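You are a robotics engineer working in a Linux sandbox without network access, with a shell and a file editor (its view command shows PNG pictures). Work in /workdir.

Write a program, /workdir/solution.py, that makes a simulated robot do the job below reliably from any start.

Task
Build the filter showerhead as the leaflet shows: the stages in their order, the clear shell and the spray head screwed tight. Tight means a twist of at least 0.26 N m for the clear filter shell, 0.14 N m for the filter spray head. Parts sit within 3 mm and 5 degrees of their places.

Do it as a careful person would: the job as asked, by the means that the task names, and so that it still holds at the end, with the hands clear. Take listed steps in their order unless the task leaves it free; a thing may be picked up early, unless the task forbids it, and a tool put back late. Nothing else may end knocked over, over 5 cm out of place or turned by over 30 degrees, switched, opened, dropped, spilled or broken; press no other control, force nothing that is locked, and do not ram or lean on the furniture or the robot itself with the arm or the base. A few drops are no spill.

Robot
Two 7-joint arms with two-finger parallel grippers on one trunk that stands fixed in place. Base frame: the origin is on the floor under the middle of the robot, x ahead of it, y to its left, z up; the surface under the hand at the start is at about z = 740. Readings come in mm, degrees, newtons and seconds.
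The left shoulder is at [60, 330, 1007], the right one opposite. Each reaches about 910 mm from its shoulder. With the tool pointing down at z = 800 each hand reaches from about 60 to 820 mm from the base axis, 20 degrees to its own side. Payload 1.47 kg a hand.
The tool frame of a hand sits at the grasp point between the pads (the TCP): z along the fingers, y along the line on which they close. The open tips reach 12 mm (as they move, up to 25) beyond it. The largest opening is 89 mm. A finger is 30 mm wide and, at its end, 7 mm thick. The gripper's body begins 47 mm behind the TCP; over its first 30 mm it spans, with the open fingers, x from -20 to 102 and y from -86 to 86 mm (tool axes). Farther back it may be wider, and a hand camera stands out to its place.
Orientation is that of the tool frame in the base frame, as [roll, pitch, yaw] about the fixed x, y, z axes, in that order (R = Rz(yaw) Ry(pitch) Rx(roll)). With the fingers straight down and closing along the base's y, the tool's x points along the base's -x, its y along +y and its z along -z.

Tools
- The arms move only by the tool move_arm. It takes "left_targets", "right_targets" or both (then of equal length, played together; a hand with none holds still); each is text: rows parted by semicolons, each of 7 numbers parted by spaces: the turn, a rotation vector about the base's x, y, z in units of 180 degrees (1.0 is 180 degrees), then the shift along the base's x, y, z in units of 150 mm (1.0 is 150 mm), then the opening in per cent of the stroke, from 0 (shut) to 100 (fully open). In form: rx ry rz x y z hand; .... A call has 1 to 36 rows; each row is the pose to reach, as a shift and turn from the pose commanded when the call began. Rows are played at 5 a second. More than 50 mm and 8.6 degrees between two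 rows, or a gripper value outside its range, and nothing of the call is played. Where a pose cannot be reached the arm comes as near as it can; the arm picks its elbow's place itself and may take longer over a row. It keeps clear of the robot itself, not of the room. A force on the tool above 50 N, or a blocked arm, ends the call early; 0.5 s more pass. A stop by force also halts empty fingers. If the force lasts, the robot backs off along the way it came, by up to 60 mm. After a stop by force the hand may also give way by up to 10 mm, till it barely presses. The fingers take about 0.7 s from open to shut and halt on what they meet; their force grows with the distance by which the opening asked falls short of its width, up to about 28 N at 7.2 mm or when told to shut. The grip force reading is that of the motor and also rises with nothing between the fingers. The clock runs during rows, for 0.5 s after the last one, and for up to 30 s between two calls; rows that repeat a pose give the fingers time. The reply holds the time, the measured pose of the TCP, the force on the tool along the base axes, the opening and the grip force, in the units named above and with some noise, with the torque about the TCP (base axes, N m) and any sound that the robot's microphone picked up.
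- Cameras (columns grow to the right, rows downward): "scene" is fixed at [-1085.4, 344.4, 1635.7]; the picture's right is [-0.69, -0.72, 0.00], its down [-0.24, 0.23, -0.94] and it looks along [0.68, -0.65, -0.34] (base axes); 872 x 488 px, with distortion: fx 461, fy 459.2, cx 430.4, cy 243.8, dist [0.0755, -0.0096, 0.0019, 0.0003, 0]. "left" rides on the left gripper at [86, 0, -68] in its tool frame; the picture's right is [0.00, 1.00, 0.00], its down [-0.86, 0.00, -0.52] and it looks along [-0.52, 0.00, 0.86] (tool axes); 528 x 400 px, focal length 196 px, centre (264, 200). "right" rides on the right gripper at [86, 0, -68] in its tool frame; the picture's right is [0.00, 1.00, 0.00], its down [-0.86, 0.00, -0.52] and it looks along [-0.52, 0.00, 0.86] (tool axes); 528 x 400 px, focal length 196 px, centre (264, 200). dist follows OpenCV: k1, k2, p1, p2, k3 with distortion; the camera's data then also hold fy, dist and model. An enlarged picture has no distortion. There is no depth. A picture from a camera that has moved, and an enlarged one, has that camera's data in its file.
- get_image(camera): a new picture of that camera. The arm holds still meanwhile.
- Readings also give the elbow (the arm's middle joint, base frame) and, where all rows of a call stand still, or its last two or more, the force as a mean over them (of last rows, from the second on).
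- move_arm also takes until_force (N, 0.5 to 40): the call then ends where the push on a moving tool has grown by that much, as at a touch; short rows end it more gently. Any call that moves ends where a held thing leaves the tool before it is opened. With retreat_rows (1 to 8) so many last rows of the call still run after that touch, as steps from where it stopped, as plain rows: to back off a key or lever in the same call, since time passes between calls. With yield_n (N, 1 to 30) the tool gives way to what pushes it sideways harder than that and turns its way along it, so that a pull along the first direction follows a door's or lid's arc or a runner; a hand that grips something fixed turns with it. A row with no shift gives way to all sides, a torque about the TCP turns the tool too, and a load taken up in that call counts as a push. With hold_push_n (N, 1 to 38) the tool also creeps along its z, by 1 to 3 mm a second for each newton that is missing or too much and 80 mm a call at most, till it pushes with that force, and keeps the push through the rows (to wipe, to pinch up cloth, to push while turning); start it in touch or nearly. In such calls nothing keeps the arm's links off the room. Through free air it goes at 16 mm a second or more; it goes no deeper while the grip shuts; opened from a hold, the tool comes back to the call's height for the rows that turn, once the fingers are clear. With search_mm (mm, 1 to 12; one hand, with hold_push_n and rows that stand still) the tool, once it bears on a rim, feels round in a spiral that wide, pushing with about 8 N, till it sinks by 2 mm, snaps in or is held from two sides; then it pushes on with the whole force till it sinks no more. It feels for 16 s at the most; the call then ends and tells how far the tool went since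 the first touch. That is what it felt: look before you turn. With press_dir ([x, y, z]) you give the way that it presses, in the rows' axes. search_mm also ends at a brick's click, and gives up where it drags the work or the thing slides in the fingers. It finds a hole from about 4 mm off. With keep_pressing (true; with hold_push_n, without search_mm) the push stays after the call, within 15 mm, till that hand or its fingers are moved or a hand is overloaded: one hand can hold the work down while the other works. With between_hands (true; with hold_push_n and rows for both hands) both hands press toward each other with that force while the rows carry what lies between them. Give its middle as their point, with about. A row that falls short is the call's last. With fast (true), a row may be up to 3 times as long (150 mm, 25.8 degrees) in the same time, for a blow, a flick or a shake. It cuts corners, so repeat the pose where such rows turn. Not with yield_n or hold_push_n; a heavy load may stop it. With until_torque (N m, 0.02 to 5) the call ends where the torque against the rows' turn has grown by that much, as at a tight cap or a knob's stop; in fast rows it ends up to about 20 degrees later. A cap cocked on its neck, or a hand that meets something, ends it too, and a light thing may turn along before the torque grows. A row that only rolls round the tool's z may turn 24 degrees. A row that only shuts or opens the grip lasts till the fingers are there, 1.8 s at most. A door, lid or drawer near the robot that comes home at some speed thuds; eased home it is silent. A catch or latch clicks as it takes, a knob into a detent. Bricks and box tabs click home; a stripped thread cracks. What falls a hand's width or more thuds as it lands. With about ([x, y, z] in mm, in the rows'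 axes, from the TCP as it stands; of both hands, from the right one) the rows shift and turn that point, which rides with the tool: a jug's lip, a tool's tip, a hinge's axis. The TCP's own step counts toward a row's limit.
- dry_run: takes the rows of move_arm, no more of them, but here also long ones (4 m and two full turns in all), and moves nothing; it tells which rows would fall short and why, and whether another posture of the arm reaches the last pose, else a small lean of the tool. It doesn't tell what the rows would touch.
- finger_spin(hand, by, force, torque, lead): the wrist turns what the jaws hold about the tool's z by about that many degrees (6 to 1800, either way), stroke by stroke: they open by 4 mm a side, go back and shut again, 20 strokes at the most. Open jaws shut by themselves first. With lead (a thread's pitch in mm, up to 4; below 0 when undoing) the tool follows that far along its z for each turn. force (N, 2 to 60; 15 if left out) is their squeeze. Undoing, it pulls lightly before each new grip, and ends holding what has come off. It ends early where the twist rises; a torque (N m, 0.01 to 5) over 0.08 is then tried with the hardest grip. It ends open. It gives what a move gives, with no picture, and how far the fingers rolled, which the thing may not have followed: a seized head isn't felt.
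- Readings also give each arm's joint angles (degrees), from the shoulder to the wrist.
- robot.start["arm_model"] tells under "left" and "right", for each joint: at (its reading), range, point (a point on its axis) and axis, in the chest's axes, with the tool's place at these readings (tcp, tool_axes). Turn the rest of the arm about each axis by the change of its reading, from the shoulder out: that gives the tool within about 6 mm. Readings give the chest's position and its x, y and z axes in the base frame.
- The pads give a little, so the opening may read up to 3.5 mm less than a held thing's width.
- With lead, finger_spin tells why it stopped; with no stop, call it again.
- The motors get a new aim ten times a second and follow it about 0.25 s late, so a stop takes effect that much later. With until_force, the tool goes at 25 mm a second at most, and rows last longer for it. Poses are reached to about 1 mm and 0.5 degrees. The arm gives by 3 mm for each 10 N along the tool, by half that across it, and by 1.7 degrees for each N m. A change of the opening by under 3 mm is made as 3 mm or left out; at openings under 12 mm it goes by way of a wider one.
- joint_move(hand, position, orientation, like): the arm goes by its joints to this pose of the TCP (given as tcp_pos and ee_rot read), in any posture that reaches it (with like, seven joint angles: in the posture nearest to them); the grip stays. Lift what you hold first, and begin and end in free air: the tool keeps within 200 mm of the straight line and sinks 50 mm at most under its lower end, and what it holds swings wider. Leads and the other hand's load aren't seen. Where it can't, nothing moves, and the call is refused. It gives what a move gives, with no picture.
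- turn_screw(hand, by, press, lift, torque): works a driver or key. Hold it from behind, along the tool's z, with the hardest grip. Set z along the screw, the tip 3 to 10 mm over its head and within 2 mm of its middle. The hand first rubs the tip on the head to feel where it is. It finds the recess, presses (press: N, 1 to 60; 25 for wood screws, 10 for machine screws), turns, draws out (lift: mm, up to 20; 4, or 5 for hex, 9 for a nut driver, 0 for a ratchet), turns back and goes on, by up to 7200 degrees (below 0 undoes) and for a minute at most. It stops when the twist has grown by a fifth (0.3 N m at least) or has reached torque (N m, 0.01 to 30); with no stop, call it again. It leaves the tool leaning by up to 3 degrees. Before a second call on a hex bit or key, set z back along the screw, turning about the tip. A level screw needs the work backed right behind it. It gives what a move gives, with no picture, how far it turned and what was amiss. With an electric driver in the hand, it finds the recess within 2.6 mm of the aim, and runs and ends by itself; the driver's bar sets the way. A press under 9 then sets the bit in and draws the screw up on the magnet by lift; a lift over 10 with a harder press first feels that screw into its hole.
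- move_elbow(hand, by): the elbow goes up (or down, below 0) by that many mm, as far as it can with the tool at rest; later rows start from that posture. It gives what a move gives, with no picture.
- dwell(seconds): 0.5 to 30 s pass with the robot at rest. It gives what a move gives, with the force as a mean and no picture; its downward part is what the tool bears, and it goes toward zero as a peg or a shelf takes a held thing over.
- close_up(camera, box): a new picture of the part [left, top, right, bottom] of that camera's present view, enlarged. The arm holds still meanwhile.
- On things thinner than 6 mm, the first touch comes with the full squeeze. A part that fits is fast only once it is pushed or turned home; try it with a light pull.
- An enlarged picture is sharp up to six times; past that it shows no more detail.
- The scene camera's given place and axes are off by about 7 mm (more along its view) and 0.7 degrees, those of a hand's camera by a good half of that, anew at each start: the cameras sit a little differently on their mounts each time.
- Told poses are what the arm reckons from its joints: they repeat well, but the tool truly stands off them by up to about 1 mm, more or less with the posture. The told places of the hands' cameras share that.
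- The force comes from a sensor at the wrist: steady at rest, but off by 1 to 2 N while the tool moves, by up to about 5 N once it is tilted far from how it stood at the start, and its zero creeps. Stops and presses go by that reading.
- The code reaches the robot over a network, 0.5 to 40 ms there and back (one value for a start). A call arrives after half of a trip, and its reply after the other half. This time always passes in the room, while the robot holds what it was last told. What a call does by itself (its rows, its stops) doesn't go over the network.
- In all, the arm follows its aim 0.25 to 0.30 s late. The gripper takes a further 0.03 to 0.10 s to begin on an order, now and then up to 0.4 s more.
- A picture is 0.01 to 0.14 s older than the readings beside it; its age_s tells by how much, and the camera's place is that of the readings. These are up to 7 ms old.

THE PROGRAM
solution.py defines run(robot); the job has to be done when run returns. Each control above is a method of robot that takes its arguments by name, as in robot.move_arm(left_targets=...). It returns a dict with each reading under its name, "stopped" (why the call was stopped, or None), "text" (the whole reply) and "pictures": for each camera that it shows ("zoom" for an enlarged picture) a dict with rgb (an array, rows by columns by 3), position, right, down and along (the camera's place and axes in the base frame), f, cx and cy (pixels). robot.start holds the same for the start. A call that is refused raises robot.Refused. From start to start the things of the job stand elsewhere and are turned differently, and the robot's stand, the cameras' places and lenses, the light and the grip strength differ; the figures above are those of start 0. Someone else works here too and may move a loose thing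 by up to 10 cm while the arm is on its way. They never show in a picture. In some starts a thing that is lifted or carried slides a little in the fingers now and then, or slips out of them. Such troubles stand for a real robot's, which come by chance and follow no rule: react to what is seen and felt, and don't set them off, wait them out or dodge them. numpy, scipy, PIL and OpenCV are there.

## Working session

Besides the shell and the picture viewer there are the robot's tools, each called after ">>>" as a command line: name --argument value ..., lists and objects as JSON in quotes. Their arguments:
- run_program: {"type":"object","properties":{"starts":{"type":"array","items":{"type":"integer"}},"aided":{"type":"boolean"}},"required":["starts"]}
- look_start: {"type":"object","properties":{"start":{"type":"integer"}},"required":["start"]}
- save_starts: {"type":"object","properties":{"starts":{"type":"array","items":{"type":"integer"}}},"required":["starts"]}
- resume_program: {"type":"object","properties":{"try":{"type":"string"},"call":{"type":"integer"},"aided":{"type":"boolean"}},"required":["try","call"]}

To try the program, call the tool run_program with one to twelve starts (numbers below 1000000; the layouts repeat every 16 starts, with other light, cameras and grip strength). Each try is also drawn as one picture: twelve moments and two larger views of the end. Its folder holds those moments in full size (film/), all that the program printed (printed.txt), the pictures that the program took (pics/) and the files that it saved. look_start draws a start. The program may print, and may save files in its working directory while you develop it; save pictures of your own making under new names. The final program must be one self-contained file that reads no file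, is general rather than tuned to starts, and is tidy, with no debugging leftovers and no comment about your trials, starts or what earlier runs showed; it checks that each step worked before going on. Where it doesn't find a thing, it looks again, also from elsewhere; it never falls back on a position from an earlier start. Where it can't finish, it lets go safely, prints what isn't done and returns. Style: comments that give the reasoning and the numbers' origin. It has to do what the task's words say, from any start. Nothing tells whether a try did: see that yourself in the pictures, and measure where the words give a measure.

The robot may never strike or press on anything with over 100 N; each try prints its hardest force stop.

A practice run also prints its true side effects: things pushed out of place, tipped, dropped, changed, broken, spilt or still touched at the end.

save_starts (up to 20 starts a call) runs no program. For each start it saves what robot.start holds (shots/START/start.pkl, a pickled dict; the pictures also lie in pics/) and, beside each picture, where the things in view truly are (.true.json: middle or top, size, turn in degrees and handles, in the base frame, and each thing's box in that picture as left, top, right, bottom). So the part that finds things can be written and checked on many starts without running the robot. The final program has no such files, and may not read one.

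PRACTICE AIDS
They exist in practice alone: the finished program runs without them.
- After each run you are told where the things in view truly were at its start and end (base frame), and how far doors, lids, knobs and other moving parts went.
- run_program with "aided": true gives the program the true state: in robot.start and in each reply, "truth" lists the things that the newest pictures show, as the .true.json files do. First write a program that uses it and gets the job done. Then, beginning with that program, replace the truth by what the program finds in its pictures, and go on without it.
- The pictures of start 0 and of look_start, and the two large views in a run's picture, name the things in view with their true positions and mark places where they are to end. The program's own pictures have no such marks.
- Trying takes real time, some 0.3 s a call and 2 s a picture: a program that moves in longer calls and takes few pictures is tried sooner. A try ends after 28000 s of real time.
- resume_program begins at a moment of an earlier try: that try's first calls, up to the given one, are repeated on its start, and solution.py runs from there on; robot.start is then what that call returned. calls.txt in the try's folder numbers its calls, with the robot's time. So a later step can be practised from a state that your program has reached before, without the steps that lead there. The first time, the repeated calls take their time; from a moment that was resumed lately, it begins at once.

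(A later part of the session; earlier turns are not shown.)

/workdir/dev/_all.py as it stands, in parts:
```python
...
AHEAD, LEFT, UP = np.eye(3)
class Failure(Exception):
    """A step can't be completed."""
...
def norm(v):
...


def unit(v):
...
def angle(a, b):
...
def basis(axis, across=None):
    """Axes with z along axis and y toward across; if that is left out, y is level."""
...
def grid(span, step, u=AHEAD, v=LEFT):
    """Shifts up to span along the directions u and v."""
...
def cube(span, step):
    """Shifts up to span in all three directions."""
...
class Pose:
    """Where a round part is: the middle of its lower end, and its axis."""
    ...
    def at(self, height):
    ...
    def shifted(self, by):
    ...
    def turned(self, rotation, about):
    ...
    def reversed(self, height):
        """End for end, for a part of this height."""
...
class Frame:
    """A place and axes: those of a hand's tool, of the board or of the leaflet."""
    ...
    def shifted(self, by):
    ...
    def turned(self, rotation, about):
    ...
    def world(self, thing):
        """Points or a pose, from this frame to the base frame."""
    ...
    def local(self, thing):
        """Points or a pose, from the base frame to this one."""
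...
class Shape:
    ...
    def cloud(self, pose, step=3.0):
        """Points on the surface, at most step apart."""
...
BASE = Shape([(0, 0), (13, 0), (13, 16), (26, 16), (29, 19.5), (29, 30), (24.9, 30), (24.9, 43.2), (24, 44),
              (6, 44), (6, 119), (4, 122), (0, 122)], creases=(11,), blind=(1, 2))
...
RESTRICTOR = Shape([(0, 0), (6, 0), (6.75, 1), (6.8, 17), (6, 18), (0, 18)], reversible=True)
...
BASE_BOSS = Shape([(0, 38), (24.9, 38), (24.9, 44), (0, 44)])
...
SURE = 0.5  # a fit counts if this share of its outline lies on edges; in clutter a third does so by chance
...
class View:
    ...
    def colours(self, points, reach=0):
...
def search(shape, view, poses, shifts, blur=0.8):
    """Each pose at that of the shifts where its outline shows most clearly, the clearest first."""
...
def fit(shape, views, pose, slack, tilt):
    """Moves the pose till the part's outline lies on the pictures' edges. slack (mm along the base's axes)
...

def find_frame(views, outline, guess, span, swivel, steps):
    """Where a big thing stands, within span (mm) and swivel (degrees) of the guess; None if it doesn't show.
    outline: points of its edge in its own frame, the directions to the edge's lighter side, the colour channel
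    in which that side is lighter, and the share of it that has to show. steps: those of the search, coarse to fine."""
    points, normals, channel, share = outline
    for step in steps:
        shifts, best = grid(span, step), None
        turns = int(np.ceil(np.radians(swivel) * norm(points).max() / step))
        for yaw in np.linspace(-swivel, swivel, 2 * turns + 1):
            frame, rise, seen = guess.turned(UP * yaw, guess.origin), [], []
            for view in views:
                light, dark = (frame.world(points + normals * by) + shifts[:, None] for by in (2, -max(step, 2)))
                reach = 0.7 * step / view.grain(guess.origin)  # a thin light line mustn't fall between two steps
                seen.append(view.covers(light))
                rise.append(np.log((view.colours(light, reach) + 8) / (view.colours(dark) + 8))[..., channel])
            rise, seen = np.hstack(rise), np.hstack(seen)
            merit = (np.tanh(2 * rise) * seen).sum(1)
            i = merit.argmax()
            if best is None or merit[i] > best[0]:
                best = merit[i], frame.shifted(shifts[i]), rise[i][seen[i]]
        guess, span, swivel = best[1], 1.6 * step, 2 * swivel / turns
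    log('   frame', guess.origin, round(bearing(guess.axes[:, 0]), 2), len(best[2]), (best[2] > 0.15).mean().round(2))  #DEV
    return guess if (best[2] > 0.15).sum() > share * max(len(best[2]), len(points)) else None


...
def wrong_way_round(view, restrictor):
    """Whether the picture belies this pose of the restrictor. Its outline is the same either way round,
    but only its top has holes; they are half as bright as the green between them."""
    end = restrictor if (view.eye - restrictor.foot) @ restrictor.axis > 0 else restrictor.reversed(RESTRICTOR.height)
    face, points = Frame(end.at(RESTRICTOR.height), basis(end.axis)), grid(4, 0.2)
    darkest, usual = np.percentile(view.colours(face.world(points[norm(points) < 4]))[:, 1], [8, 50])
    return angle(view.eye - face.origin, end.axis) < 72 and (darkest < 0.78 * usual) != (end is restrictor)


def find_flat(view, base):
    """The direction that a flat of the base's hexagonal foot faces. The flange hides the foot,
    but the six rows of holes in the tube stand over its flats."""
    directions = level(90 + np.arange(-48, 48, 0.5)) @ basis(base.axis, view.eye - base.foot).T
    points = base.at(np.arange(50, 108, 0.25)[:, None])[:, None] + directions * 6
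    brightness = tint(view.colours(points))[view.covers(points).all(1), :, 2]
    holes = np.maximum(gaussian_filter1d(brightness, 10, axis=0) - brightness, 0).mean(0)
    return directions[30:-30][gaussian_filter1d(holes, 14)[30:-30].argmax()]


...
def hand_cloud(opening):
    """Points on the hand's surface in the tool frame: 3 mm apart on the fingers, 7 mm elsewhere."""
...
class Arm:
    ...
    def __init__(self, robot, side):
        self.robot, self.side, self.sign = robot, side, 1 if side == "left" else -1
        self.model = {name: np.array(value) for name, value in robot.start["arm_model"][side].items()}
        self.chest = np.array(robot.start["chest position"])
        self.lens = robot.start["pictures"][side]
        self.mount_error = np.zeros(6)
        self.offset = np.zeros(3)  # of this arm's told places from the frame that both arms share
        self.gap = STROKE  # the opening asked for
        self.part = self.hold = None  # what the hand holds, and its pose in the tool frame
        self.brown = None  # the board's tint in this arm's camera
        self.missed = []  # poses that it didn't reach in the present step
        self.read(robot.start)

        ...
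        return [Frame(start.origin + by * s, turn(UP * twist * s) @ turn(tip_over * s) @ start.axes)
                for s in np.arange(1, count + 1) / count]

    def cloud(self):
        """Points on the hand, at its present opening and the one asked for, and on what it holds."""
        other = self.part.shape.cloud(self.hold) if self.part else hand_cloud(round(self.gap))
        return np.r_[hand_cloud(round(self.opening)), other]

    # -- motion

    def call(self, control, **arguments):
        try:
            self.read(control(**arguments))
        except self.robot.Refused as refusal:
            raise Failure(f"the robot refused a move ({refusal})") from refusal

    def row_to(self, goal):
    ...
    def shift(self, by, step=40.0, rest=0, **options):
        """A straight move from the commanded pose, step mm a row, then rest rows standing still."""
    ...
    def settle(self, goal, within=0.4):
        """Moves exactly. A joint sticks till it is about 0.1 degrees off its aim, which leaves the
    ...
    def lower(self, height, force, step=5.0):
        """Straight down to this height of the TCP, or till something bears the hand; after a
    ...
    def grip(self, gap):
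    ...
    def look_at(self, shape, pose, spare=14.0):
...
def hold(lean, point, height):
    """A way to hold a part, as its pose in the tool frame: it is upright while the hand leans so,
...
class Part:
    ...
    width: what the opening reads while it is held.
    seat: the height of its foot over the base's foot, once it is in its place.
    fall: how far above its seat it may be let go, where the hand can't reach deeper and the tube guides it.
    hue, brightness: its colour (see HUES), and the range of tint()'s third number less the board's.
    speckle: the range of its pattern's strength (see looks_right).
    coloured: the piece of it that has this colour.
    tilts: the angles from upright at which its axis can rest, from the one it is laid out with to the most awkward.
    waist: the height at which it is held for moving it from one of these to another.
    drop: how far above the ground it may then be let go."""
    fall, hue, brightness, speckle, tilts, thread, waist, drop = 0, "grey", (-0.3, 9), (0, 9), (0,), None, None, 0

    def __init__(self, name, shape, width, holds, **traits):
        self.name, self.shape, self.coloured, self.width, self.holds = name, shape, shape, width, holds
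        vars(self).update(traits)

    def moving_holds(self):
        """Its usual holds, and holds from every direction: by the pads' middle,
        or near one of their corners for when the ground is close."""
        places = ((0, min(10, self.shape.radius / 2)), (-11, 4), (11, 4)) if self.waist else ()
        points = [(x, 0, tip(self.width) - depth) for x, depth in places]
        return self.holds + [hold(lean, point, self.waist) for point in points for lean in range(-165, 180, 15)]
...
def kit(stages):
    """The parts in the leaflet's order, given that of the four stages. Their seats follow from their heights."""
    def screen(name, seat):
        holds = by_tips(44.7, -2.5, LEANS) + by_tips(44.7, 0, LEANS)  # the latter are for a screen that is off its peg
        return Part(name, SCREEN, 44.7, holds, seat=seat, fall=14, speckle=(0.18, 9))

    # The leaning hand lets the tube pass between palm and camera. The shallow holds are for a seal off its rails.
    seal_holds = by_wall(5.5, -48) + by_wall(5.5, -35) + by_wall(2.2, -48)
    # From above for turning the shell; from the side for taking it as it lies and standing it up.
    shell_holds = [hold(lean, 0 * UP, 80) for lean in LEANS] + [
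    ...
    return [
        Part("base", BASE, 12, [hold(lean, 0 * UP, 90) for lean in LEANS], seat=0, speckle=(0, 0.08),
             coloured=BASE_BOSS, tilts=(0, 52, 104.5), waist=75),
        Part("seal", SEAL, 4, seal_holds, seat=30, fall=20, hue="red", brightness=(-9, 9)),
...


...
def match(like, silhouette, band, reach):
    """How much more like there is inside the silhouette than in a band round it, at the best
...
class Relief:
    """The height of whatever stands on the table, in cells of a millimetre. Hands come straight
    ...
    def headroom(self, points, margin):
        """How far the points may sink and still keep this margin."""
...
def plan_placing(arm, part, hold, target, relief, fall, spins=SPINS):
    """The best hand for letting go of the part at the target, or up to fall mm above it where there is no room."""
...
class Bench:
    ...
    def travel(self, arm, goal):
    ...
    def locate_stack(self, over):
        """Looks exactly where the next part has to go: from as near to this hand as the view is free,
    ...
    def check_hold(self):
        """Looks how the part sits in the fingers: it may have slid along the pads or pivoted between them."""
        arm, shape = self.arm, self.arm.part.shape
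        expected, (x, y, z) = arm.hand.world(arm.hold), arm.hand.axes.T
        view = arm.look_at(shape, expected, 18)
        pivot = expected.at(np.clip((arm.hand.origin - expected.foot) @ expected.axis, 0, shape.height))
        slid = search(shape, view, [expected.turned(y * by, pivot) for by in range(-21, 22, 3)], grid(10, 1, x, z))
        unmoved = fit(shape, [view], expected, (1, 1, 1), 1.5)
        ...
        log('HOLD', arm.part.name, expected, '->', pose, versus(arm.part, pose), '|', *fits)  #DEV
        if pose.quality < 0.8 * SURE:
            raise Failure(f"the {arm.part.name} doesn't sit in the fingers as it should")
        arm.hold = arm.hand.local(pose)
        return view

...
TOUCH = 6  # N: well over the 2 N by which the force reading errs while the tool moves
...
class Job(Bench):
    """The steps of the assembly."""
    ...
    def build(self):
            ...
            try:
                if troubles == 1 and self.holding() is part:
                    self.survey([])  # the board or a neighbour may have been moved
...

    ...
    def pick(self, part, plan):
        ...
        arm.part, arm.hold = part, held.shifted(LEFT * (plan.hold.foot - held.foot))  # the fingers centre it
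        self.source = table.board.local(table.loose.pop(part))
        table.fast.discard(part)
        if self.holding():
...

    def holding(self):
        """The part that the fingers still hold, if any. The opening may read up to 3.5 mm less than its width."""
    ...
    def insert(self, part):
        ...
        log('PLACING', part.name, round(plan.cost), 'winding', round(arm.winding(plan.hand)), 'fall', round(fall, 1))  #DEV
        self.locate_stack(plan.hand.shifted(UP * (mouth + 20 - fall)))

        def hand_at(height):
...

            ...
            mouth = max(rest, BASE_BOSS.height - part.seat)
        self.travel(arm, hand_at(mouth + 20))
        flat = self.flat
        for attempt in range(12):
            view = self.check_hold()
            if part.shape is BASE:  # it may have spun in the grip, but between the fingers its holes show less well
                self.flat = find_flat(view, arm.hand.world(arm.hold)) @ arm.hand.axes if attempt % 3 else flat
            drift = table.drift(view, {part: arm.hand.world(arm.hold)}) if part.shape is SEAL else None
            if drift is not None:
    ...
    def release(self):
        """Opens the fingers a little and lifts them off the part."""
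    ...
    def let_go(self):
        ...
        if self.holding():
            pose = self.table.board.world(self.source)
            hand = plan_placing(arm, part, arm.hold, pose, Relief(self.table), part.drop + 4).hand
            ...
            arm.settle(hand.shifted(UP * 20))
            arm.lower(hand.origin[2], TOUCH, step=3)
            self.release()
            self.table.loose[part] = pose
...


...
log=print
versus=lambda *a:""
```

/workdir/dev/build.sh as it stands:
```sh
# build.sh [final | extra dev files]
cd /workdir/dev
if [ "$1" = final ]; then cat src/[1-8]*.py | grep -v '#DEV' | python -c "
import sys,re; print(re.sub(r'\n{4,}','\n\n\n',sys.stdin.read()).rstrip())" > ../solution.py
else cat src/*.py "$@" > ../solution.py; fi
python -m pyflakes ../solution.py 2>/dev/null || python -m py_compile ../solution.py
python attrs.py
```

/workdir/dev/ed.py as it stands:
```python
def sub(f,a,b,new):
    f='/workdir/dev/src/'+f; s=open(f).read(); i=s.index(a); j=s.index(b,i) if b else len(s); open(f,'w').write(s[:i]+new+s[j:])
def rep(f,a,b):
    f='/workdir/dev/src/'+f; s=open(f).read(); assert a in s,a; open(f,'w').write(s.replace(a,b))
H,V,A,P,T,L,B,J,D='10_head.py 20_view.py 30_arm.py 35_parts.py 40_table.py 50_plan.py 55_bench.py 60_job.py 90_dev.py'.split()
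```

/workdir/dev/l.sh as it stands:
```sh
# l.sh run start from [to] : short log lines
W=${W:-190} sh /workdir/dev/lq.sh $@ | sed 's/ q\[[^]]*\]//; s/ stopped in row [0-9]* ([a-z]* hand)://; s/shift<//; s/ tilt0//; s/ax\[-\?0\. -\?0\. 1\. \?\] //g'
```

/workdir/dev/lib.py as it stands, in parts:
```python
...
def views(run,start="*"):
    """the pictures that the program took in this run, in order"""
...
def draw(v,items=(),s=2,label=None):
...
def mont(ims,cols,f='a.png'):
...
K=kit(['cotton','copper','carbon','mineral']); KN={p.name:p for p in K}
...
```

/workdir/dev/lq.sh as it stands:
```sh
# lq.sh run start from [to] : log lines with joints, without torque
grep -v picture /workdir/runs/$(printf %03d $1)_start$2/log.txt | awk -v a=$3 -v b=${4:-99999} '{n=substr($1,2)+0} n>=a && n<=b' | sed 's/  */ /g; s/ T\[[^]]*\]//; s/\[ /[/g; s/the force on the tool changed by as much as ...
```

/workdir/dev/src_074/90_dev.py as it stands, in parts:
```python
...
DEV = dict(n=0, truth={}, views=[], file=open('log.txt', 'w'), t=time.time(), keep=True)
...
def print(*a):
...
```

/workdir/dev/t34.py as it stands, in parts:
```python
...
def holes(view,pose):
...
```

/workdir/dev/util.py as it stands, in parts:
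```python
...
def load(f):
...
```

```bash
cd /workdir/dev; cat > e1.py <<'E'
from ed import *
rep(P,'''    drop: how far above the ground it may then be let go."""
    fall, hue, brightness, speckle, tilts, thread, waist, drop = 0, "grey", (-0.3, 9), (0, 9), (0,), None, None, 0
''','''    drop: how far above the ground it may then be let go.
    slide: how far it can slide along its axis and still be held, if that is more than the usual clearance."""
    hue, brightness, speckle, tilts, thread, waist = "grey", (-0.3, 9), (0, 9), (0,), None, None
    fall = drop = slide = 0
''')
rep(P,"coloured=BASE_BOSS, tilts=(0, 52, 104.5), waist=75)","coloured=BASE_BOSS, tilts=(0, 52, 104.5), waist=75, slide=40)")
sub(A,'''    def cloud(self):
        """Points on the hand, at''','''    # -- motion''','''    def cloud(self):
        """Points on the hand, at its present opening and the one asked for, and on what it holds, slid or not."""
        if not self.part:
            return np.r_[hand_cloud(round(self.opening)), hand_cloud(round(self.gap))]
        held = self.part.shape.cloud(self.hold)
        return np.vstack([hand_cloud(round(self.opening))] + [held - self.hold.axis * by for by in {0, self.part.slide}])

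''')
sub(B,'''        arm, shape = self.arm, self.arm.part.shape
        expected, (x, y, z)''','''        if pose.quality < 0.8 * SURE:
            raise Failure(f"the {arm.part.name} doesn't sit''','''        arm, expected = self.arm, self.arm.hand.world(self.arm.hold)
        view = arm.look_at(arm.part.shape, expected, 18)
        pose = find_held(arm.part, view, expected)
''')
rep(V,'''def find_frame(''','''def find_held(part, view, expected):
    """The pose of the part in the camera's own hand: it may have slid along the pads or pivoted between them.
    One that slides far may have been dragged over the ground, which pivots it far, too."""
    shape, (x, y, z), poses = part.shape, view.hand.axes.T, []
    for slid in (expected.shifted(-expected.axis * by) for by in range(0, part.slide + 1, 20)):
        pivot = slid.at(np.clip((view.hand.origin - slid.foot) @ slid.axis, 0, shape.height))
        poses += [slid.turned(y * by, pivot) for by in (range(-60, 61, 3) if part.slide else range(-21, 22, 3))]
    unmoved = fit(shape, [view], expected, (1, 1, 1), 1.5)
    fits = [fit(shape, [view], pose, (3, 3, 3), 3) for pose in search(shape, view, poses, grid(10, 1, x, z))[:4]]
    # One view hardly tells a tilt from a shift along the line of sight, so the smaller change is preferred.
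    pose = max([unmoved] + fits, key=lambda p: p.quality + 0.08 * (p is unmoved) - 0.01 * angle(p.axis, expected.axis))
    log('HOLD', part.name, expected, '->', pose, versus(part, pose), '|', unmoved, *fits)  #DEV
    return pose


def find_frame(''')
rep(B,'''"""Looks how the part sits in the fingers: it may have slid along the pads or pivoted between them."""''','''"""Looks how the part sits in the fingers by now."""''')
E
PYTHONPATH=. python e1.py
cat > t47.py <<'E'
from lib import *
import time
ims=[]
for s,ns in ((306,(103,110,119,129,137,147,157,176,195)),(311,(106,116,154))):
    V=[v for v in views(74,s) if v.info['why']=='check_hold']
    for n in ns:
        v=[v for v in V if v.n==n][0]; h=Pose(*(V[0] if n!=154 else v).info['hold']); t=time.time()
        e=v.hand.world(h); p=find_held(K[0],v,e); l=v.hand.local(p)
        print('==',s,n,l,'tcp at',(-l.foot@l.axis).round(1),'tilt',angle(l.axis,-UP).round(),round(time.time()-t,1)); ims.append(draw(v,[(BASE,p)],s=.75))
mont(ims,4)
E
OMP_NUM_THREADS=1 python t47.py | sed 's/\[[^]]*\] ax/ax/g' | cut -c1-250
```

```text
HOLD base ax[-0.01  0.01  1.  ] q0.00 -> ax[0.08 0.46 0.89] q0.73  | ax[-0.03 -0.    1.  ] q0.30 ax[0.13 0.67 0.73] q0.48 ax[0.08 0.46 0.89] q0.73 ax[0.13 0.69 0.71] q0.50 ax[0.1  0.51 0.85] q0.62
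== 306 103 ax[ 0.46 -0.01 -0.89] q0.73 tcp at 119.7 tilt 28.0 1.7
HOLD base ax[-0.03 -0.16  0.99] q0.00 -> ax[-0.05 -0.17  0.98] q0.36  | ax[-0.05 -0.17  0.98] q0.36 ax[0.13 0.52 0.84] q0.55 ax[0.14 0.57 0.81] q0.64 ax[0.11 0.43 0.9 ] q0.56 ax[0.12 0.52 0.84] q0.52
== 306 110 ax[-0.01 -0.02 -1.  ] q0.36 tcp at 88.7 tilt 2.0 1.5
HOLD base ax[-0.02 -0.16  0.99] q0.00 -> ax[-0.05 -0.16  0.99] q0.30  | ax[-0.05 -0.16  0.99] q0.30 ax[0.13 0.52 0.84] q0.49 ax[0.13 0.58 0.81] q0.55 ax[0.12 0.44 0.89] q0.60 ax[0.14 0.61 0.78] q0.38
== 306 119 ax[ 0.   -0.03 -1.  ] q0.30 tcp at 90.2 tilt 2.0 1.5
HOLD base ax[-0.1  -0.51  0.86] q0.00 -> ax[-0.1  -0.5   0.86] q0.29  | ax[-0.1  -0.5   0.86] q0.29 ax[0.04 0.17 0.98] q0.65 ax[0.03 0.17 0.98] q0.65 ax[0.08 0.22 0.97] q0.49 ax[0.05 0.12 0.99] q0.54
== 306 129 ax[ 0.01 -0.   -1.  ] q0.29 tcp at 90.3 tilt 1.0 1.4
HOLD base ax[-0.19 -0.48  0.86] q0.00 -> ax[-0.18 -0.49  0.85] q0.19  | ax[-0.18 -0.49  0.85] q0.19 ax[0.11 0.15 0.98] q0.54 ax[0.1  0.15 0.98] q0.48 ax[0.11 0.23 0.97] q0.67 ax[0.13 0.2  0.97] q0.53
== 306 137 ax[-0.    0.01 -1.  ] q0.19 tcp at 90.3 tilt 1.0 1.5
HOLD base ax[ 0.09 -0.61  0.78] q0.00 -> ax[ 0.08 -0.62  0.78] q0.26  | ax[ 0.08 -0.62  0.78] q0.26 ax[-0.04  0.32  0.95] q0.48 ax[-0.    0.32  0.95] q0.45 ax[ 0.01 -0.02  1.  ] q0.65 ax[0.01 0.   1.  ] q0.61
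== 306 147 ax[-0.01 -0.   -1.  ] q0.26 tcp at 90.2 tilt 0.0 1.5
HOLD base ax[-0.37 -0.47  0.8 ] q0.00 -> ax[-0.37 -0.47  0.8 ] q0.24  | ax[-0.37 -0.47  0.8 ] q0.24 ax[0.29 0.28 0.92] q0.55 ax[0.25 0.28 0.93] q0.58 ax[0.07 0.07 0.99] q0.67 ax[0.09 0.09 0.99] q0.71
== 306 157 ax[-0.01  0.   -1.  ] q0.24 tcp at 91.2 tilt 0.0 1.6
HOLD base ax[ 0.19 -0.59  0.78] q0.00 -> ax[ 0.19 -0.61  0.77] q0.24  | ax[ 0.19 -0.61  0.77] q0.24 ax[-0.1   0.36  0.93] q0.62 ax[-0.08  0.31  0.95] q0.62 ax[-0.01  0.06  1.  ] q0.62 ax[-0.08  0.36  0.93] q0.60
== 306 176 ax[-0.01  0.   -1.  ] q0.24 tcp at 90.2 tilt 1.0 1.5
HOLD base ax[-0.15 -0.58  0.8 ] q0.00 -> ax[-0.15 -0.59  0.79] q0.26  | ax[-0.15 -0.59  0.79] q0.26 ax[0.1  0.38 0.92] q0.62 ax[0.1  0.39 0.92] q0.58 ax[0.08 0.34 0.94] q0.57 ax[0.02 0.08 1.  ] q0.45
== 306 195 ax[ 0.  0. -1.] q0.26 tcp at 89.8 tilt 0.0 1.5
HOLD base ax[0.   0.01 1.  ] q0.00 -> ax[ 0.   -0.02  1.  ] q0.26  | ax[ 0.   -0.02  1.  ] q0.26 ax[0.31 0.65 0.69] q0.52 ax[0.35 0.66 0.66] q0.45 ax[0.29 0.6  0.74] q0.48 ax[0.38 0.76 0.53] q0.48
== 311 106 ax[-0.01  0.01 -1.  ] q0.26 tcp at 89.8 tilt 1.0 1.6
HOLD base ax[ 0. -0.  1.] q0.00 -> ax[-0.01 -0.01  1.  ] q0.28  | ax[-0.01 -0.01  1.  ] q0.28 ax[0.37 0.76 0.54] q0.53 ax[0.37 0.76 0.54] q0.60 ax[0.35 0.62 0.7 ] q0.63 ax[0.33 0.66 0.68] q0.39
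== 311 116 ax[-0.01 -0.01 -1.  ] q0.28 tcp at 90.6 tilt 1.0 1.6
HOLD base ax[ 0.01 -0.    1.  ] q0.00 -> ax[ 0.01 -0.    1.  ] q0.87  | ax[ 0.01 -0.    1.  ] q0.87 ax[0.01 0.01 1.  ] q0.73 ax[0.07 0.15 0.99] q0.78 ax[0.03 0.06 1.  ] q0.67 ax[0.09 0.2  0.97] q0.72
== 311 154 ax[ 0.26  0.   -0.96] q0.87 tcp at 89.1 tilt 15.0 1.5
```

View /workdir/dev/a.png

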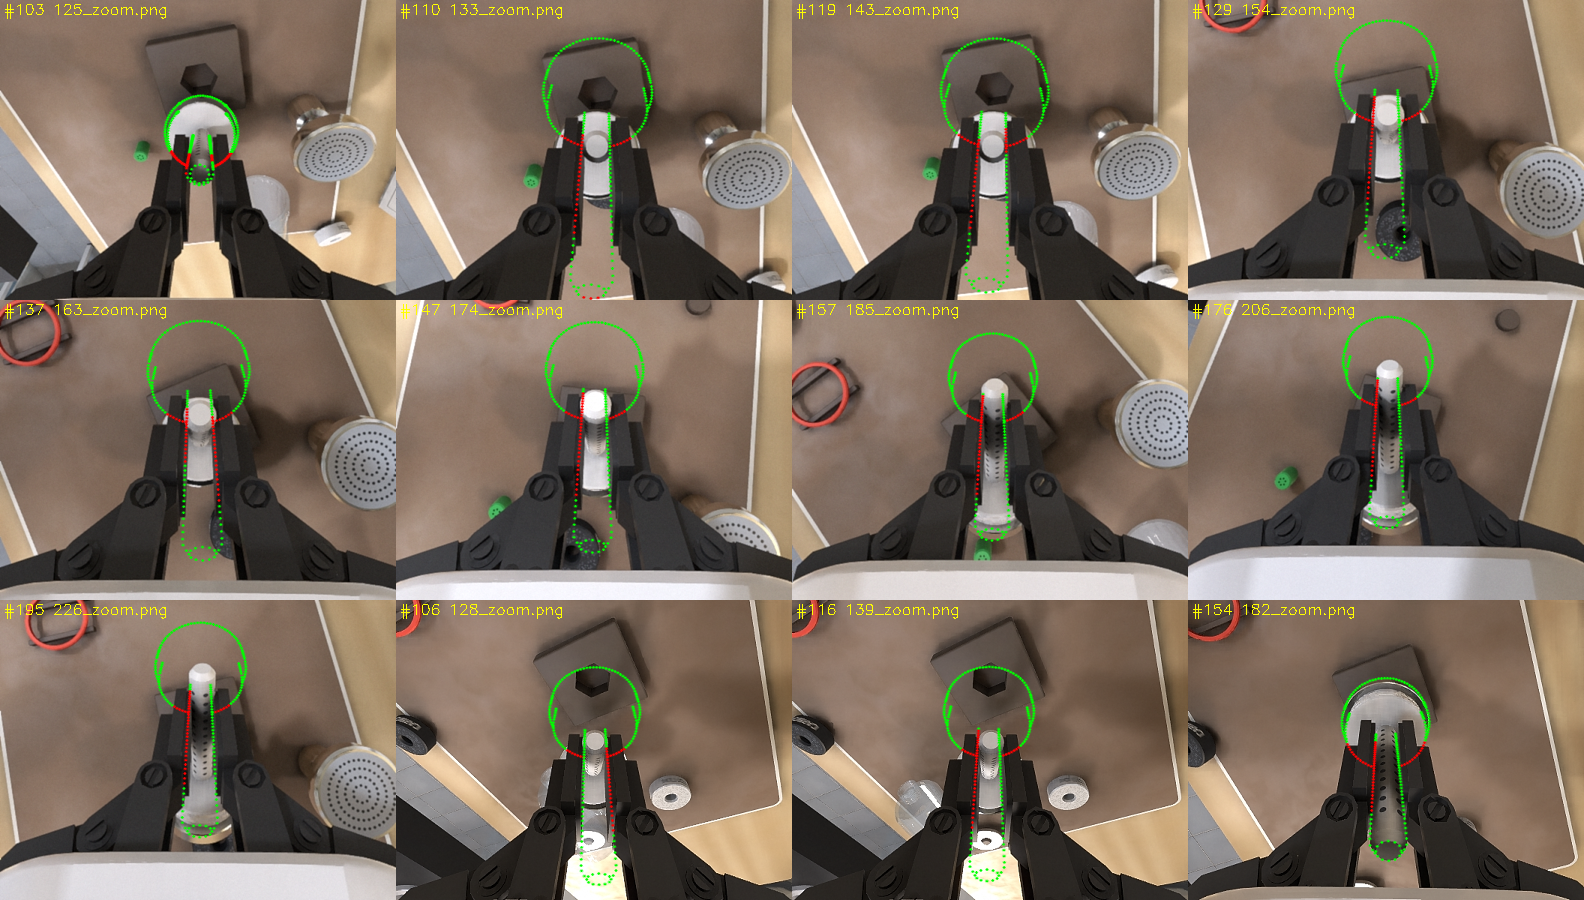

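```bash
cd /workdir/dev; cat > e1.py <<'E'
from ed import *
rep(V,'''it may have slid along the pads or pivoted between them.
    One that slides far may have been dragged over the ground, which pivots it far, too."""''','''it may have slid along the pads or pivoted between them."""''')
rep(V,"for by in (range(-60, 61, 3) if part.slide else range(-21, 22, 3))]","for by in range(-21, 22, 3)]")
sub(A,'''    def cloud(self):
        """Points on the hand, at''','''    # -- motion''','''    def cloud(self):
        """Points on the hand, at its present opening and the one asked for, and wherever the held part may be."""
        own = hand_cloud(round(self.opening))
        if not self.part:
            return np.r_[own, hand_cloud(round(self.gap))]
        held = np.vstack([self.part.shape.cloud(self.hold) - self.hold.axis * by for by in {0, self.part.slide}])
        return np.r_[own, unit(cube(5, 1)) * norm(held).max() if self.askew else held]

''')
rep(A,'''        self.brown = None  #''','''        self.askew = False  # whether it has been seen not to have that pose
        self.brown = None  #''')
rep(B,'''        if pose.quality < 0.8 * SURE:
            raise Failure(f"the {arm.part.name} doesn't sit''','''        arm.askew = pose.quality < 0.8 * SURE or angle(pose.axis, expected.axis) > 12  # a look errs by 8 at worst
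        if arm.askew:
            raise Failure(f"the {arm.part.name} doesn't sit''')
rep(J,"if troubles == 1 and self.holding() is part:","if troubles == 1 and self.holding() is part and not self.arm.askew:")
rep(J,'''        self.source = table.board.local(table.loose.pop(part))
''','''        self.source, arm.askew = table.board.local(table.loose.pop(part)), False
''')
rep(J,"self.locate_stack(plan.hand.shifted(UP * (mouth + 20 - fall)))","self.locate_stack(plan.hand.shifted(UP * (mouth + 20 + part.slide - fall)))")
rep(J,'''        self.travel(arm, hand_at(mouth + 20))''','''        self.travel(arm, hand_at(mouth + 20 + part.slide))''')
rep(J,'''            view = self.check_hold()
''','''            view = self.check_hold()
            if abs(hand_at(fall).origin[2] - plan.hand.origin[2]) > 3.5:
                return  # it has slid by more than the plan has to spare, so the next step plans anew
''')
sub(J,'''            pose = self.table.board.world(self.source)''','''            arm.lower(hand.origin[2], TOUCH, step=3)
            self.release()''','''            pose, relief = self.table.board.world(self.source), Relief(self.table)
            hand = plan_placing(arm, part, arm.hold, pose, relief, part.drop + 4).hand
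            if hand is None:
                raise Failure(f"there is no room to lay the {part.name} down")
            over = np.clip(15 - relief.headroom(hand.world(arm.cloud()), 2), 20, 100)
            self.travel(arm, hand.shifted(UP * (over + 5)))
            arm.settle(hand.shifted(UP * over))
''')
sub(V,'''    but only its top has holes; they are''','''

def find_flat''','''    but only its top has holes. Glare may make them as light as the rest, but never green."""
    end = restrictor if (view.eye - restrictor.foot) @ restrictor.axis > 0 else restrictor.reversed(RESTRICTOR.height)
    face, points = Frame(end.at(RESTRICTOR.height), basis(end.axis)), grid(4, 0.2)
    least, usual = np.percentile(view.colours(face.world(points[norm(points) < 4])) @ [-1, 2, -1], [8, 50])
    log('     holes', least, usual, angle(view.eye - face.origin, end.axis))  #DEV
    return angle(view.eye - face.origin, end.axis) < 72 and (least < 0.65 * usual) != (end is restrictor)
''')
E
PYTHONPATH=. python e1.py; sh build.sh
cat > t48.py <<'E'
from lib import *
import re
for d in sorted(glob.glob('/workdir/runs/0[67]*')):
    if not os.path.exists(d+'/log.txt') or not glob.glob(d+'/pics/*.png'): continue
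    run,s=int(d.split('/')[-1][:3]),int(d.split('start')[-1]); V=None
    for l in open(d+'/log.txt'):
        m=re.match(r'#(\d+) THERE \[[^\]]*\] \[([^\]]*)\] ax\[([^\]]*)\] q([\d.]+)',l)
        if m:
            info=[v for v in pickle.load(open(d+'/views.pkl','rb')) if v['n']==int(m[1])][0]
            if info['part']!='restrictor' or float(m[4])<.4: continue
            V=V or views(run,s); v=[v for v in V if v.n==int(m[1])][0]; p=Pose(np.array(m[2].split(),float),np.array(m[3].split(),float))
            print(run,s,m[1],p.axis,'faces',(v.eye-p.foot)@p.axis>0,end=''); r=wrong_way_round(v,p)
            if r: print('    WRONG')
E
OMP_NUM_THREADS=1 python t48.py | sed -E 's/([0-9]\.[0-9])[0-9]+/\1/g'
```

```text
unknown attrs: []
unused: [] []
73 200 392 [0. 0. 1.] faces True     holes 8.8 13.2 86.1
73 201 460 [-0. -0.  1.] faces True     holes 35.3 105.5 46.3
73 202 441 [0. 0. 1.] faces True     holes 17.3 67.0 44.9
73 203 471 [ 0. -0.  1.] faces True     holes 35.0 105.0 43.6
73 204 490 [ 0. -0.  1.] faces True     holes 22.7 87.6 44.2
73 205 446 [-0.  0.  1.] faces True     holes 19.7 68.1 47.5
73 206 424 [ 0. -0.  1.] faces True     holes 32.5 121.8 44.9
73 207 460 [-0.  0.  1.] faces True     holes 24.3 76.6 60.7
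73 208 456 [ 0. -0.  1.] faces True     holes 28.8 87.3 44.4
73 209 436 [0. 0. 1.] faces True     holes 25.8 91.1 46.9
73 210 493 [ 0. -0.  1.] faces True     holes 38.2 138.2 45.3
73 211 425 [-0.  0.  1.] faces True     holes 24.2 77.7 44.5
74 304 455 [-0. -0.  1.] faces True     holes 29.0 104.0 44.9
74 306 686 [ 0. -0.  1.] faces True     holes 38.1 133.7 45.7
74 307 529 [-0.  0.  1.] faces True     holes 22.6 75.7 45.1
74 308 500 [-0. -0.  1.] faces True     holes 29.6 101.7 44.6
74 309 479 [-0. -0.  1.] faces True     holes 27.7 116.1 44.3
74 310 437 [-0. -0.  1.] faces True     holes -1.9 39.2 44.4
74 310 447 [ 0.  0. -1.] faces False     holes 40.6 129.1 3.3
    WRONG
74 310 459 [-0. -0.  1.] faces True     holes -2.1 33.3 43.8
74 310 469 [ 0.  0. -1.] faces False     holes 41.8 138.2 3.4
    WRONG
74 310 479 [-0. -0.  1.] faces True     holes -2.7 31.3 43.7
74 310 489 [-0.   -0.0 -1.  ] faces False     holes 46.1 140.6 3.1
    WRONG
74 310 500 [ 0. -0.  1.] faces True     holes 12.1 82.1 44.1
74 312 382 [0. 0. 1.] faces True     holes 4.5 9.9 88.9
74 313 494 [-0. -0.  1.] faces True     holes 34.1 113.1 45.2
74 316 447 [-0. -0.  1.] faces True     holes 20.8 97.0 45.0
74 317 499 [0. 0. 1.] faces True     holes 15.8 62.2 46.0
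74 318 560 [-0. -0.  1.] faces True     holes 42.0 128.6 44.9
```

```bash
cd /workdir/dev; sed -i 's/least < 0.65 \* usual/least < 0.55 * usual/' src/20_view.py
cat > x9.py <<'E'
_pk = Job.pick; _once = []
def _pick(self, part, plan):
    _pk(self, part, plan); arm = self.arm
    if part.shape is BASE and not _once:
        _once.append(1); drag = DEV['n'] % 2 if False else abs(arm.hand.origin[0] - 410) < 5; log('CHAOS', drag)
        arm.shift(-UP * 20, step=5); arm.grip(22); arm.shift(UP * 32, step=8); arm.grip(0)
        if drag: arm.shift(arm.hand.axes[:, 0] * 45 - UP * 7, step=2, until_force=25)
        arm.shift(UP * 3)
Job.pick = _pick
E
sh k.sh 74 306 80 99; python resume.py 74:311:89:base 74:306:90:base x9.py
```

```text
#90 PLAN base right 15 hold [0. 0. 90.] ax[0. 0. -1.] q0.00 winding 90 gap 30
#92 INSPECT base [479.5 -145.9 748.7] q0.86 -> [480.2 -146.2 749.2] q0.84 
#97 THERE [0.2 -0.19 -0.08] [480.4 -146.3 749.1] ax[0. 0.01 1. ] q0.86 
#99 PLACING base 8 winding 102 fall 0.0
unknown attrs: []
unused: [] []
[164.3, 165.1]
```

>>> resume_program --try "074_start311" --call 89

```text
start 311: the program ran to its end; ended at 256 s after 56 calls; force stops 0; side effects: none; picture: runs/075_start311/film.png
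truly, at the start (base frame, mm): shower filter base middle [410.0, -99.0, 809.0], turned 176.0 degrees; filter housing seal middle [459.0, 85.0, 757.0], turned -90.0 degrees; steel filter screen middle [459.0, 175.0, 758.0], turned -90.0 degrees; cotton filter stage middle [584.0, -214.0, 755.0], turned 146.0 degrees; copper filter stage middle [644.0, 143.0, 755.0], turned 143.0 degrees; carbon filter stage middle [376.0, -21.0, 753.0], turned -38.0 degrees; mineral filter stage middle [565.0, 113.0, 755.0], turned -95.0 degrees; steel filter screen middle [459.0, -255.0, 758.0], turned -90.0 degrees; flow restrictor middle [376.0, -269.0, 749.0], turned 75.0 degrees; clear filter shell middle [667.0, -61.0, 776.0], turned -7.0 degrees; filter spray head middle [602.0, 286.0, 772.0], turned 7.0 degrees; brown work board middle [544.0, -40.0, 752.0], turned -90.0 degrees
truly, at the end (base frame, mm): shower filter base middle [569.0, -40.0, 809.0], turned 150.0 degrees; filter housing seal middle [459.0, 85.0, 757.0], turned -90.0 degrees; steel filter screen middle [459.0, 175.0, 758.0], turned -90.0 degrees; cotton filter stage middle [584.0, -214.0, 755.0], turned 146.0 degrees; copper filter stage middle [644.0, 143.0, 755.0], turned 143.0 degrees; carbon filter stage middle [376.0, -21.0, 753.0], turned -38.0 degrees; mineral filter stage middle [565.0, 113.0, 755.0], turned -95.0 degrees; steel filter screen middle [459.0, -255.0, 758.0], turned -90.0 degrees; flow restrictor middle [376.0, -269.0, 749.0], turned 75.0 degrees; clear filter shell middle [480.0, -166.0, 776.0], turned 154.0 degrees; filter spray head middle [602.0, 286.0, 772.0], turned 7.0 degrees; brown work board middle [544.0, -40.0, 752.0], turned -90.0 degrees; shower filter leaflet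 middle [850.0, -2.0, 873.0], turned -94.0 degrees
#111 base: the base doesn't sit in the fingers as it should.
145 calls 14 pictures 112 s, cpu 9
```

>>> resume_program --try "074_start306" --call 90

```text
start 306: the program ran to its end; ended at 219 s after 38 calls; force stops 0; side effects: none; picture: runs/076_start306/film.png
truly, at the start (base frame, mm): shower filter base middle [480.0, -146.0, 809.0], turned -80.0 degrees; filter housing seal middle [443.0, -18.0, 757.0], turned -92.0 degrees; steel filter screen middle [446.0, 73.0, 758.0], turned -92.0 degrees; cotton filter stage middle [674.0, -412.0, 754.0], turned -47.0 degrees; copper filter stage middle [605.0, 23.0, 755.0], turned -136.0 degrees; carbon filter stage middle [538.0, -240.0, 755.0], turned 88.0 degrees; mineral filter stage middle [514.0, 152.0, 747.0], turned 65.0 degrees; steel filter screen middle [434.0, -357.0, 758.0], turned -92.0 degrees; flow restrictor middle [476.0, -214.0, 757.0], turned -156.0 degrees; clear filter shell middle [648.0, -291.0, 775.0], turned 177.0 degrees; filter spray head middle [639.0, -203.0, 780.0], turned 4.0 degrees; brown work board middle [525.0, -145.0, 752.0], turned -92.0 degrees
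truly, at the end (base frame, mm): shower filter base middle [550.0, -145.0, 809.0], turned -92.0 degrees; filter housing seal middle [443.0, -18.0, 757.0], turned -92.0 degrees; steel filter screen middle [446.0, 73.0, 758.0], turned -92.0 degrees; cotton filter stage middle [674.0, -412.0, 754.0], turned -47.0 degrees; copper filter stage middle [605.0, 23.0, 755.0], turned -136.0 degrees; carbon filter stage middle [538.0, -240.0, 755.0], turned 88.0 degrees; mineral filter stage middle [514.0, 152.0, 747.0], turned 65.0 degrees; steel filter screen middle [434.0, -357.0, 758.0], turned -92.0 degrees; flow restrictor middle [476.0, -214.0, 757.0], turned -156.0 degrees; clear filter shell middle [583.0, -341.0, 776.0], turned -155.0 degrees; filter spray head middle [639.0, -203.0, 780.0], turned 4.0 degrees; brown work board middle [525.0, -145.0, 752.0], turned -92.0 degrees; shower filter leaflet middle [859.0, -185.0, 873.0], turned -98.0 degrees
truly, parts that move: heated towel rail switch slides from 0 (shut) to 13 (open) mm: 0 at the start, 0 to 0 on the way, 0 at the end
128 calls 10 pictures 66 s, cpu 8
```

```bash
cd /workdir/dev; W=170 sh l.sh 75 311 98 | grep -v -E "like|still|frame|settle<|candidate" | sed 's/ | .*//'; W=170 sh l.sh 76 306 98 | grep -v -E "like|still|frame|settle<|candidate" | sed 's/ | .*//'
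```

```text
#98 lower<pick<_pick r t179 p[411.7 -98.2 837.9] w90 F[0. -0.1 0.2] op30.4 g0.1
#99 THERE [-0.18 -0.35 -0.01] [410.4 -99.2 748.3] ax[-0. 0.01 1. ] q0.85 
#100 grip<pick<_pick r t180 p[411.4 -98.1 837.9] w90 F[-0.7 -0.2 0.1] op12.2 g27.7
#101 pick<_pick<fetch r t181 p[411.3 -98.5 857.9] w90 F[0. -0.2 -1.7] op12.2 g28.0
#101 CHAOS True
#102 _pick<fetch<advance r t183 p[410.5 -98.9 838.1] w90 F[-0.1 -0.1 -0.9] op12.2 g28.8
#103 grip<_pick<fetch r t184 p[411.4 -98.4 837.8] w90 F[-0.1 -0.1 -0.1] op22.0 g0.0
#104 _pick<fetch<advance r t185 p[411.3 -98.8 869.9] w90 F[-0.1 -0.1 -0.1] op22.0 g0.0
#105 grip<_pick<fetch r t187 p[411.2 -98.7 869.8] w90 F[-0.4 0.1 -0.1] op12.2 g27.5
#106 _pick<fetch<advance r t192 p[410.8 -52.1 865.7] w90 F[-3.2 0.1 6.8] op11.8 g27.5
#107 _pick<fetch<advance r t193 p[411. -53.6 865.8] w90 F[-0.9 0.5 0.5] op11.8 g27.9
#107 PLACING base 12 winding 117 fall 0.0
#108 follow<travel<vantage<locate_stack r t196 p[569.4 -59.8 912.8] w117 F[0.1 -0.2 -1.4] op11.8 g28.0
#109 LOCATE socket [569.35 -39.99 763.7 ] [569.51 -39.61 764.36]
#110 follow<travel<insert<advance r t198 p[569.5 -38.4 914.4] w117 F[0. -0.1 -1.5] op11.8 g27.8
#111 HOLD base [569.5 -39.3 824.8] q0.85 -> [552.1 -76.1 800.1] ax[0.13 0.31 0.94] q0.68
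#111 PRINT Trouble with the base: the base doesn't sit in the fingers as it should.
#112 follow<travel<let_go<build r t202 p[410.9 -97.7 932.7] w90 F[0.1 -0.2 -1.6] op11.8 g28.1
#115 lower<let_go<build r t209 p[411.1 -97.2 868.3] w90 tilt1 F[-0.2 0.2 0. ] op11.8 g28.0 (force)
#116 lower<let_go<build r t210 p[410.8 -97.7 868.3] w90 tilt1 F[0.1 -0.1 -1.7] op11.8 g28.0 (force)
#117 grip<release<let_go r t211 p[410.9 -97.6 868.4] w90 tilt1 F[0.1 -0.2 -0.1] op20.1 g0.0
#118 release<let_go<build r t214 p[410.8 -97.4 930.8] w90 tilt1 F[-0.1 -0.2 -0.1] op20.1 g0.0
#119 follow<travel<overlook<survey r t216 p[519.7 -334.9 1087.7] w90 tilt28 F[0.1 -0.4 0.1] op20.1 g0.1
#120 follow<travel<overlook<survey l t219 p[520.9 254.8 1087.6] w90 tilt28 F[-0.2 0.9 0.2] op88.9 g0.1
#124 follow<travel<park<use l t223 p[329.9 430.3 1067.6] w60 F[0.3 0.5 -0.2] op88.9 g0.1
#124 PLAN base right 19 hold [0. 0. 90.] ax[0. 0. -1.] q0.00 winding 90 gap 30
#125 follow<travel<pick<_pick r t227 p[409.6 -133.4 907.5] w90 F[0.1 -0.1 0. ] op30.0 g0.0
#126 INSPECT base [410. -133.7 747.8] q0.83 -> [410.2 -134.1 748.2] q0.80 
#129 lower<pick<_pick r t233 p[410.1 -133.7 837.8] w90 F[0.1 0. 0. ] op30.0 g0.2
#130 THERE [0.08 -0.27 0.01] [410.3 -134.3 748.2] q0.87 
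#131 grip<pick<_pick r t234 p[410.1 -133.7 837.9] w90 F[0.1 0.1 0.2] op11.8 g28.0
#132 pick<_pick<fetch r t236 p[410.6 -134.2 858.2] w90 F[0.1 -0.1 -1.7] op11.8 g27.9
#132 PLACING base 11 winding 101 fall 0.0
#133 follow<travel<vantage<locate_stack r t241 p[569.8 -59.1 912.9] w101 F[0. 0.1 -1.6] op11.8 g27.9
#134 LOCATE socket [569.51 -39.61 763.7 ] [569.67 -39.51 764.44]
#135 follow<travel<insert<advance r t242 p[569.3 -39.3 913. ] w101 F[0.1 0.1 -1.5] op11.8 g27.9
#136 HOLD base [568.7 -39.5 823.3] ax[0.01 -0. 1. ] q0.87 -> [568.7 -39.2 823.4] ax[0.01 0.01 1. ] q0.81
#140 lower<insert<advance r t249 p[569.3 -39.7 837.9] w101 F[-1.1 -1. 2.9] op11.8 g28.2
#141 lower<insert<advance r t250 p[568.9 -39.9 837.9] w101 F[0. 0.1 -1.5] op11.8 g28.3
#141 LOWERED base short 0.6 
#142 grip<release<insert r t251 p[569.1 -39.8 838.2] w101 F[0. 0.1 0.1] op20.1 g0.1
#143 release<insert<advance r t253 p[569.8 -39.6 900.9] w101 F[0.2 -0.1 0.1] op20.1 g0.1
#144 follow<travel<vantage<seen_on_stack r t255 p[582.4 31.3 932. ] w101 tilt15 F[0.1 0.2 -0.1] op20.1 g0.0
#145 STACK base [-0.08 -0.58 1.03] [569.6 -40.1 748.7] ax[0. 0.01 1. ] q0.80 True
#145 PRINT The base is in its place.
#98 INSPECT base [479.5 -145.9 748.7] q0.80 -> [480.4 -146.3 749.4] q0.84 
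#102 lower<pick<_pick r t187 p[480.5 -146.2 839.6] w90 F[-0.1 -0.1 0.2] op29.7 g0.1
#103 THERE [-0.24 0.05 0.03] [480.1 -146.2 749.4] ax[0. 0.01 1. ] q0.85 
#104 grip<pick<_pick r t189 p[480.5 -146.2 839.7] w90 F[-0.1 -0.2 0.3] op11.6 g27.6
#105 pick<_pick<fetch r t190 p[480.6 -146. 859.8] w90 F[-0.1 0. -1.6] op11.6 g27.9
#105 CHAOS False
#106 _pick<fetch<advance r t191 p[480.2 -146.5 840.1] w90 F[-0.2 0.1 -1.8] op11.6 g28.3
#107 grip<_pick<fetch r t192 p[480.9 -146.5 840. ] w90 F[-0.1 -0.1 0.1] op21.9 g0.0
#108 _pick<fetch<advance r t194 p[480.3 -146.4 872.2] w90 F[-0.2 0. 0.1] op21.9 g0.0
#109 grip<_pick<fetch r t195 p[480.2 -146.5 872. ] w90 F[0.1 0. 0. ] op11.6 g27.9
#110 _pick<fetch<advance r t196 p[480.1 -146.7 874.3] w90 F[0. -0.1 -1.6] op11.6 g27.7
#110 PLACING base 8 winding 102 fall 0.0
#111 follow<travel<vantage<locate_stack r t199 p[551. -165.2 915.1] w102 F[-0.1 -0.1 -1.6] op11.6 g27.6
#112 LOCATE socket [550.2 -144.77 764.43] [550.32 -144.68 765.14]
#113 follow<travel<insert<advance r t200 p[549.9 -144.7 915.2] w103 F[-0.1 0. -1.6] op11.6 g28.2
#114 HOLD base [550. -144.4 824.9] q0.85 -> [550.5 -144.6 793.5] ax[-0. 0.01 1. ] q0.80
#114 PLACING base 9 winding 102 fall 0.0
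#115 follow<travel<vantage<locate_stack r t203 p[549.7 -166.1 945.4] w102 tilt1 F[-0.3 -0.2 -1.4] op11.6 g28.0
#116 LOCATE socket [550.32 -144.68 764.43] [550.3 -144.93 764.92]
#117 follow<travel<insert<advance r t205 p[550.2 -145.7 946.7] w102 tilt1 F[-0.2 -0.1 -1.5] op11.6 g28.6
#118 HOLD base [551.1 -144.3 825. ] q0.80 -> [551. -143.8 824.9] q0.82
#122 lower<insert<advance r t212 p[550.7 -146. 871.7] w102 tilt1 F[-0.3 -0.2 0. ] op11.6 g28.2 (force)
#123 lower<insert<advance r t213 p[550.9 -145.7 871.7] w102 tilt1 F[-2.1 -0.6 5.4] op11.6 g28.1
#124 lower<insert<advance r t214 p[550.8 -145.8 871.7] w102 tilt1 F[-0.3 -0.1 0.2] op11.6 g27.9
#124 LOWERED base short 1.4 
#125 grip<release<insert r t215 p[550.8 -145.8 871.7] w102 tilt1 F[-0.3 -0.2 0.2] op20.0 g0.0
#126 release<insert<advance r t216 p[550.5 -146.7 902.4] w102 tilt1 F[0.1 -0.2 0. ] op20.0 g0.1
#127 follow<travel<vantage<seen_on_stack r t218 p[565.5 -73.8 933. ] w103 tilt15 F[-0.3 0.4 -0.7] op20.0 g0.0
#128 STACK base [0.51 0.7 1.27] [550.8 -144.2 749.7] ax[0. 0.01 1. ] q0.81 True
#128 PRINT The base is in its place.
```

```bash
cd /workdir/dev; sh build.sh final; awk 'length>120' ../solution.py; sh build.sh; cp -r src src_077
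```

```text
unknown attrs: ['Refused', 'start']
unused: [] []
unknown attrs: []
unused: [] []
```

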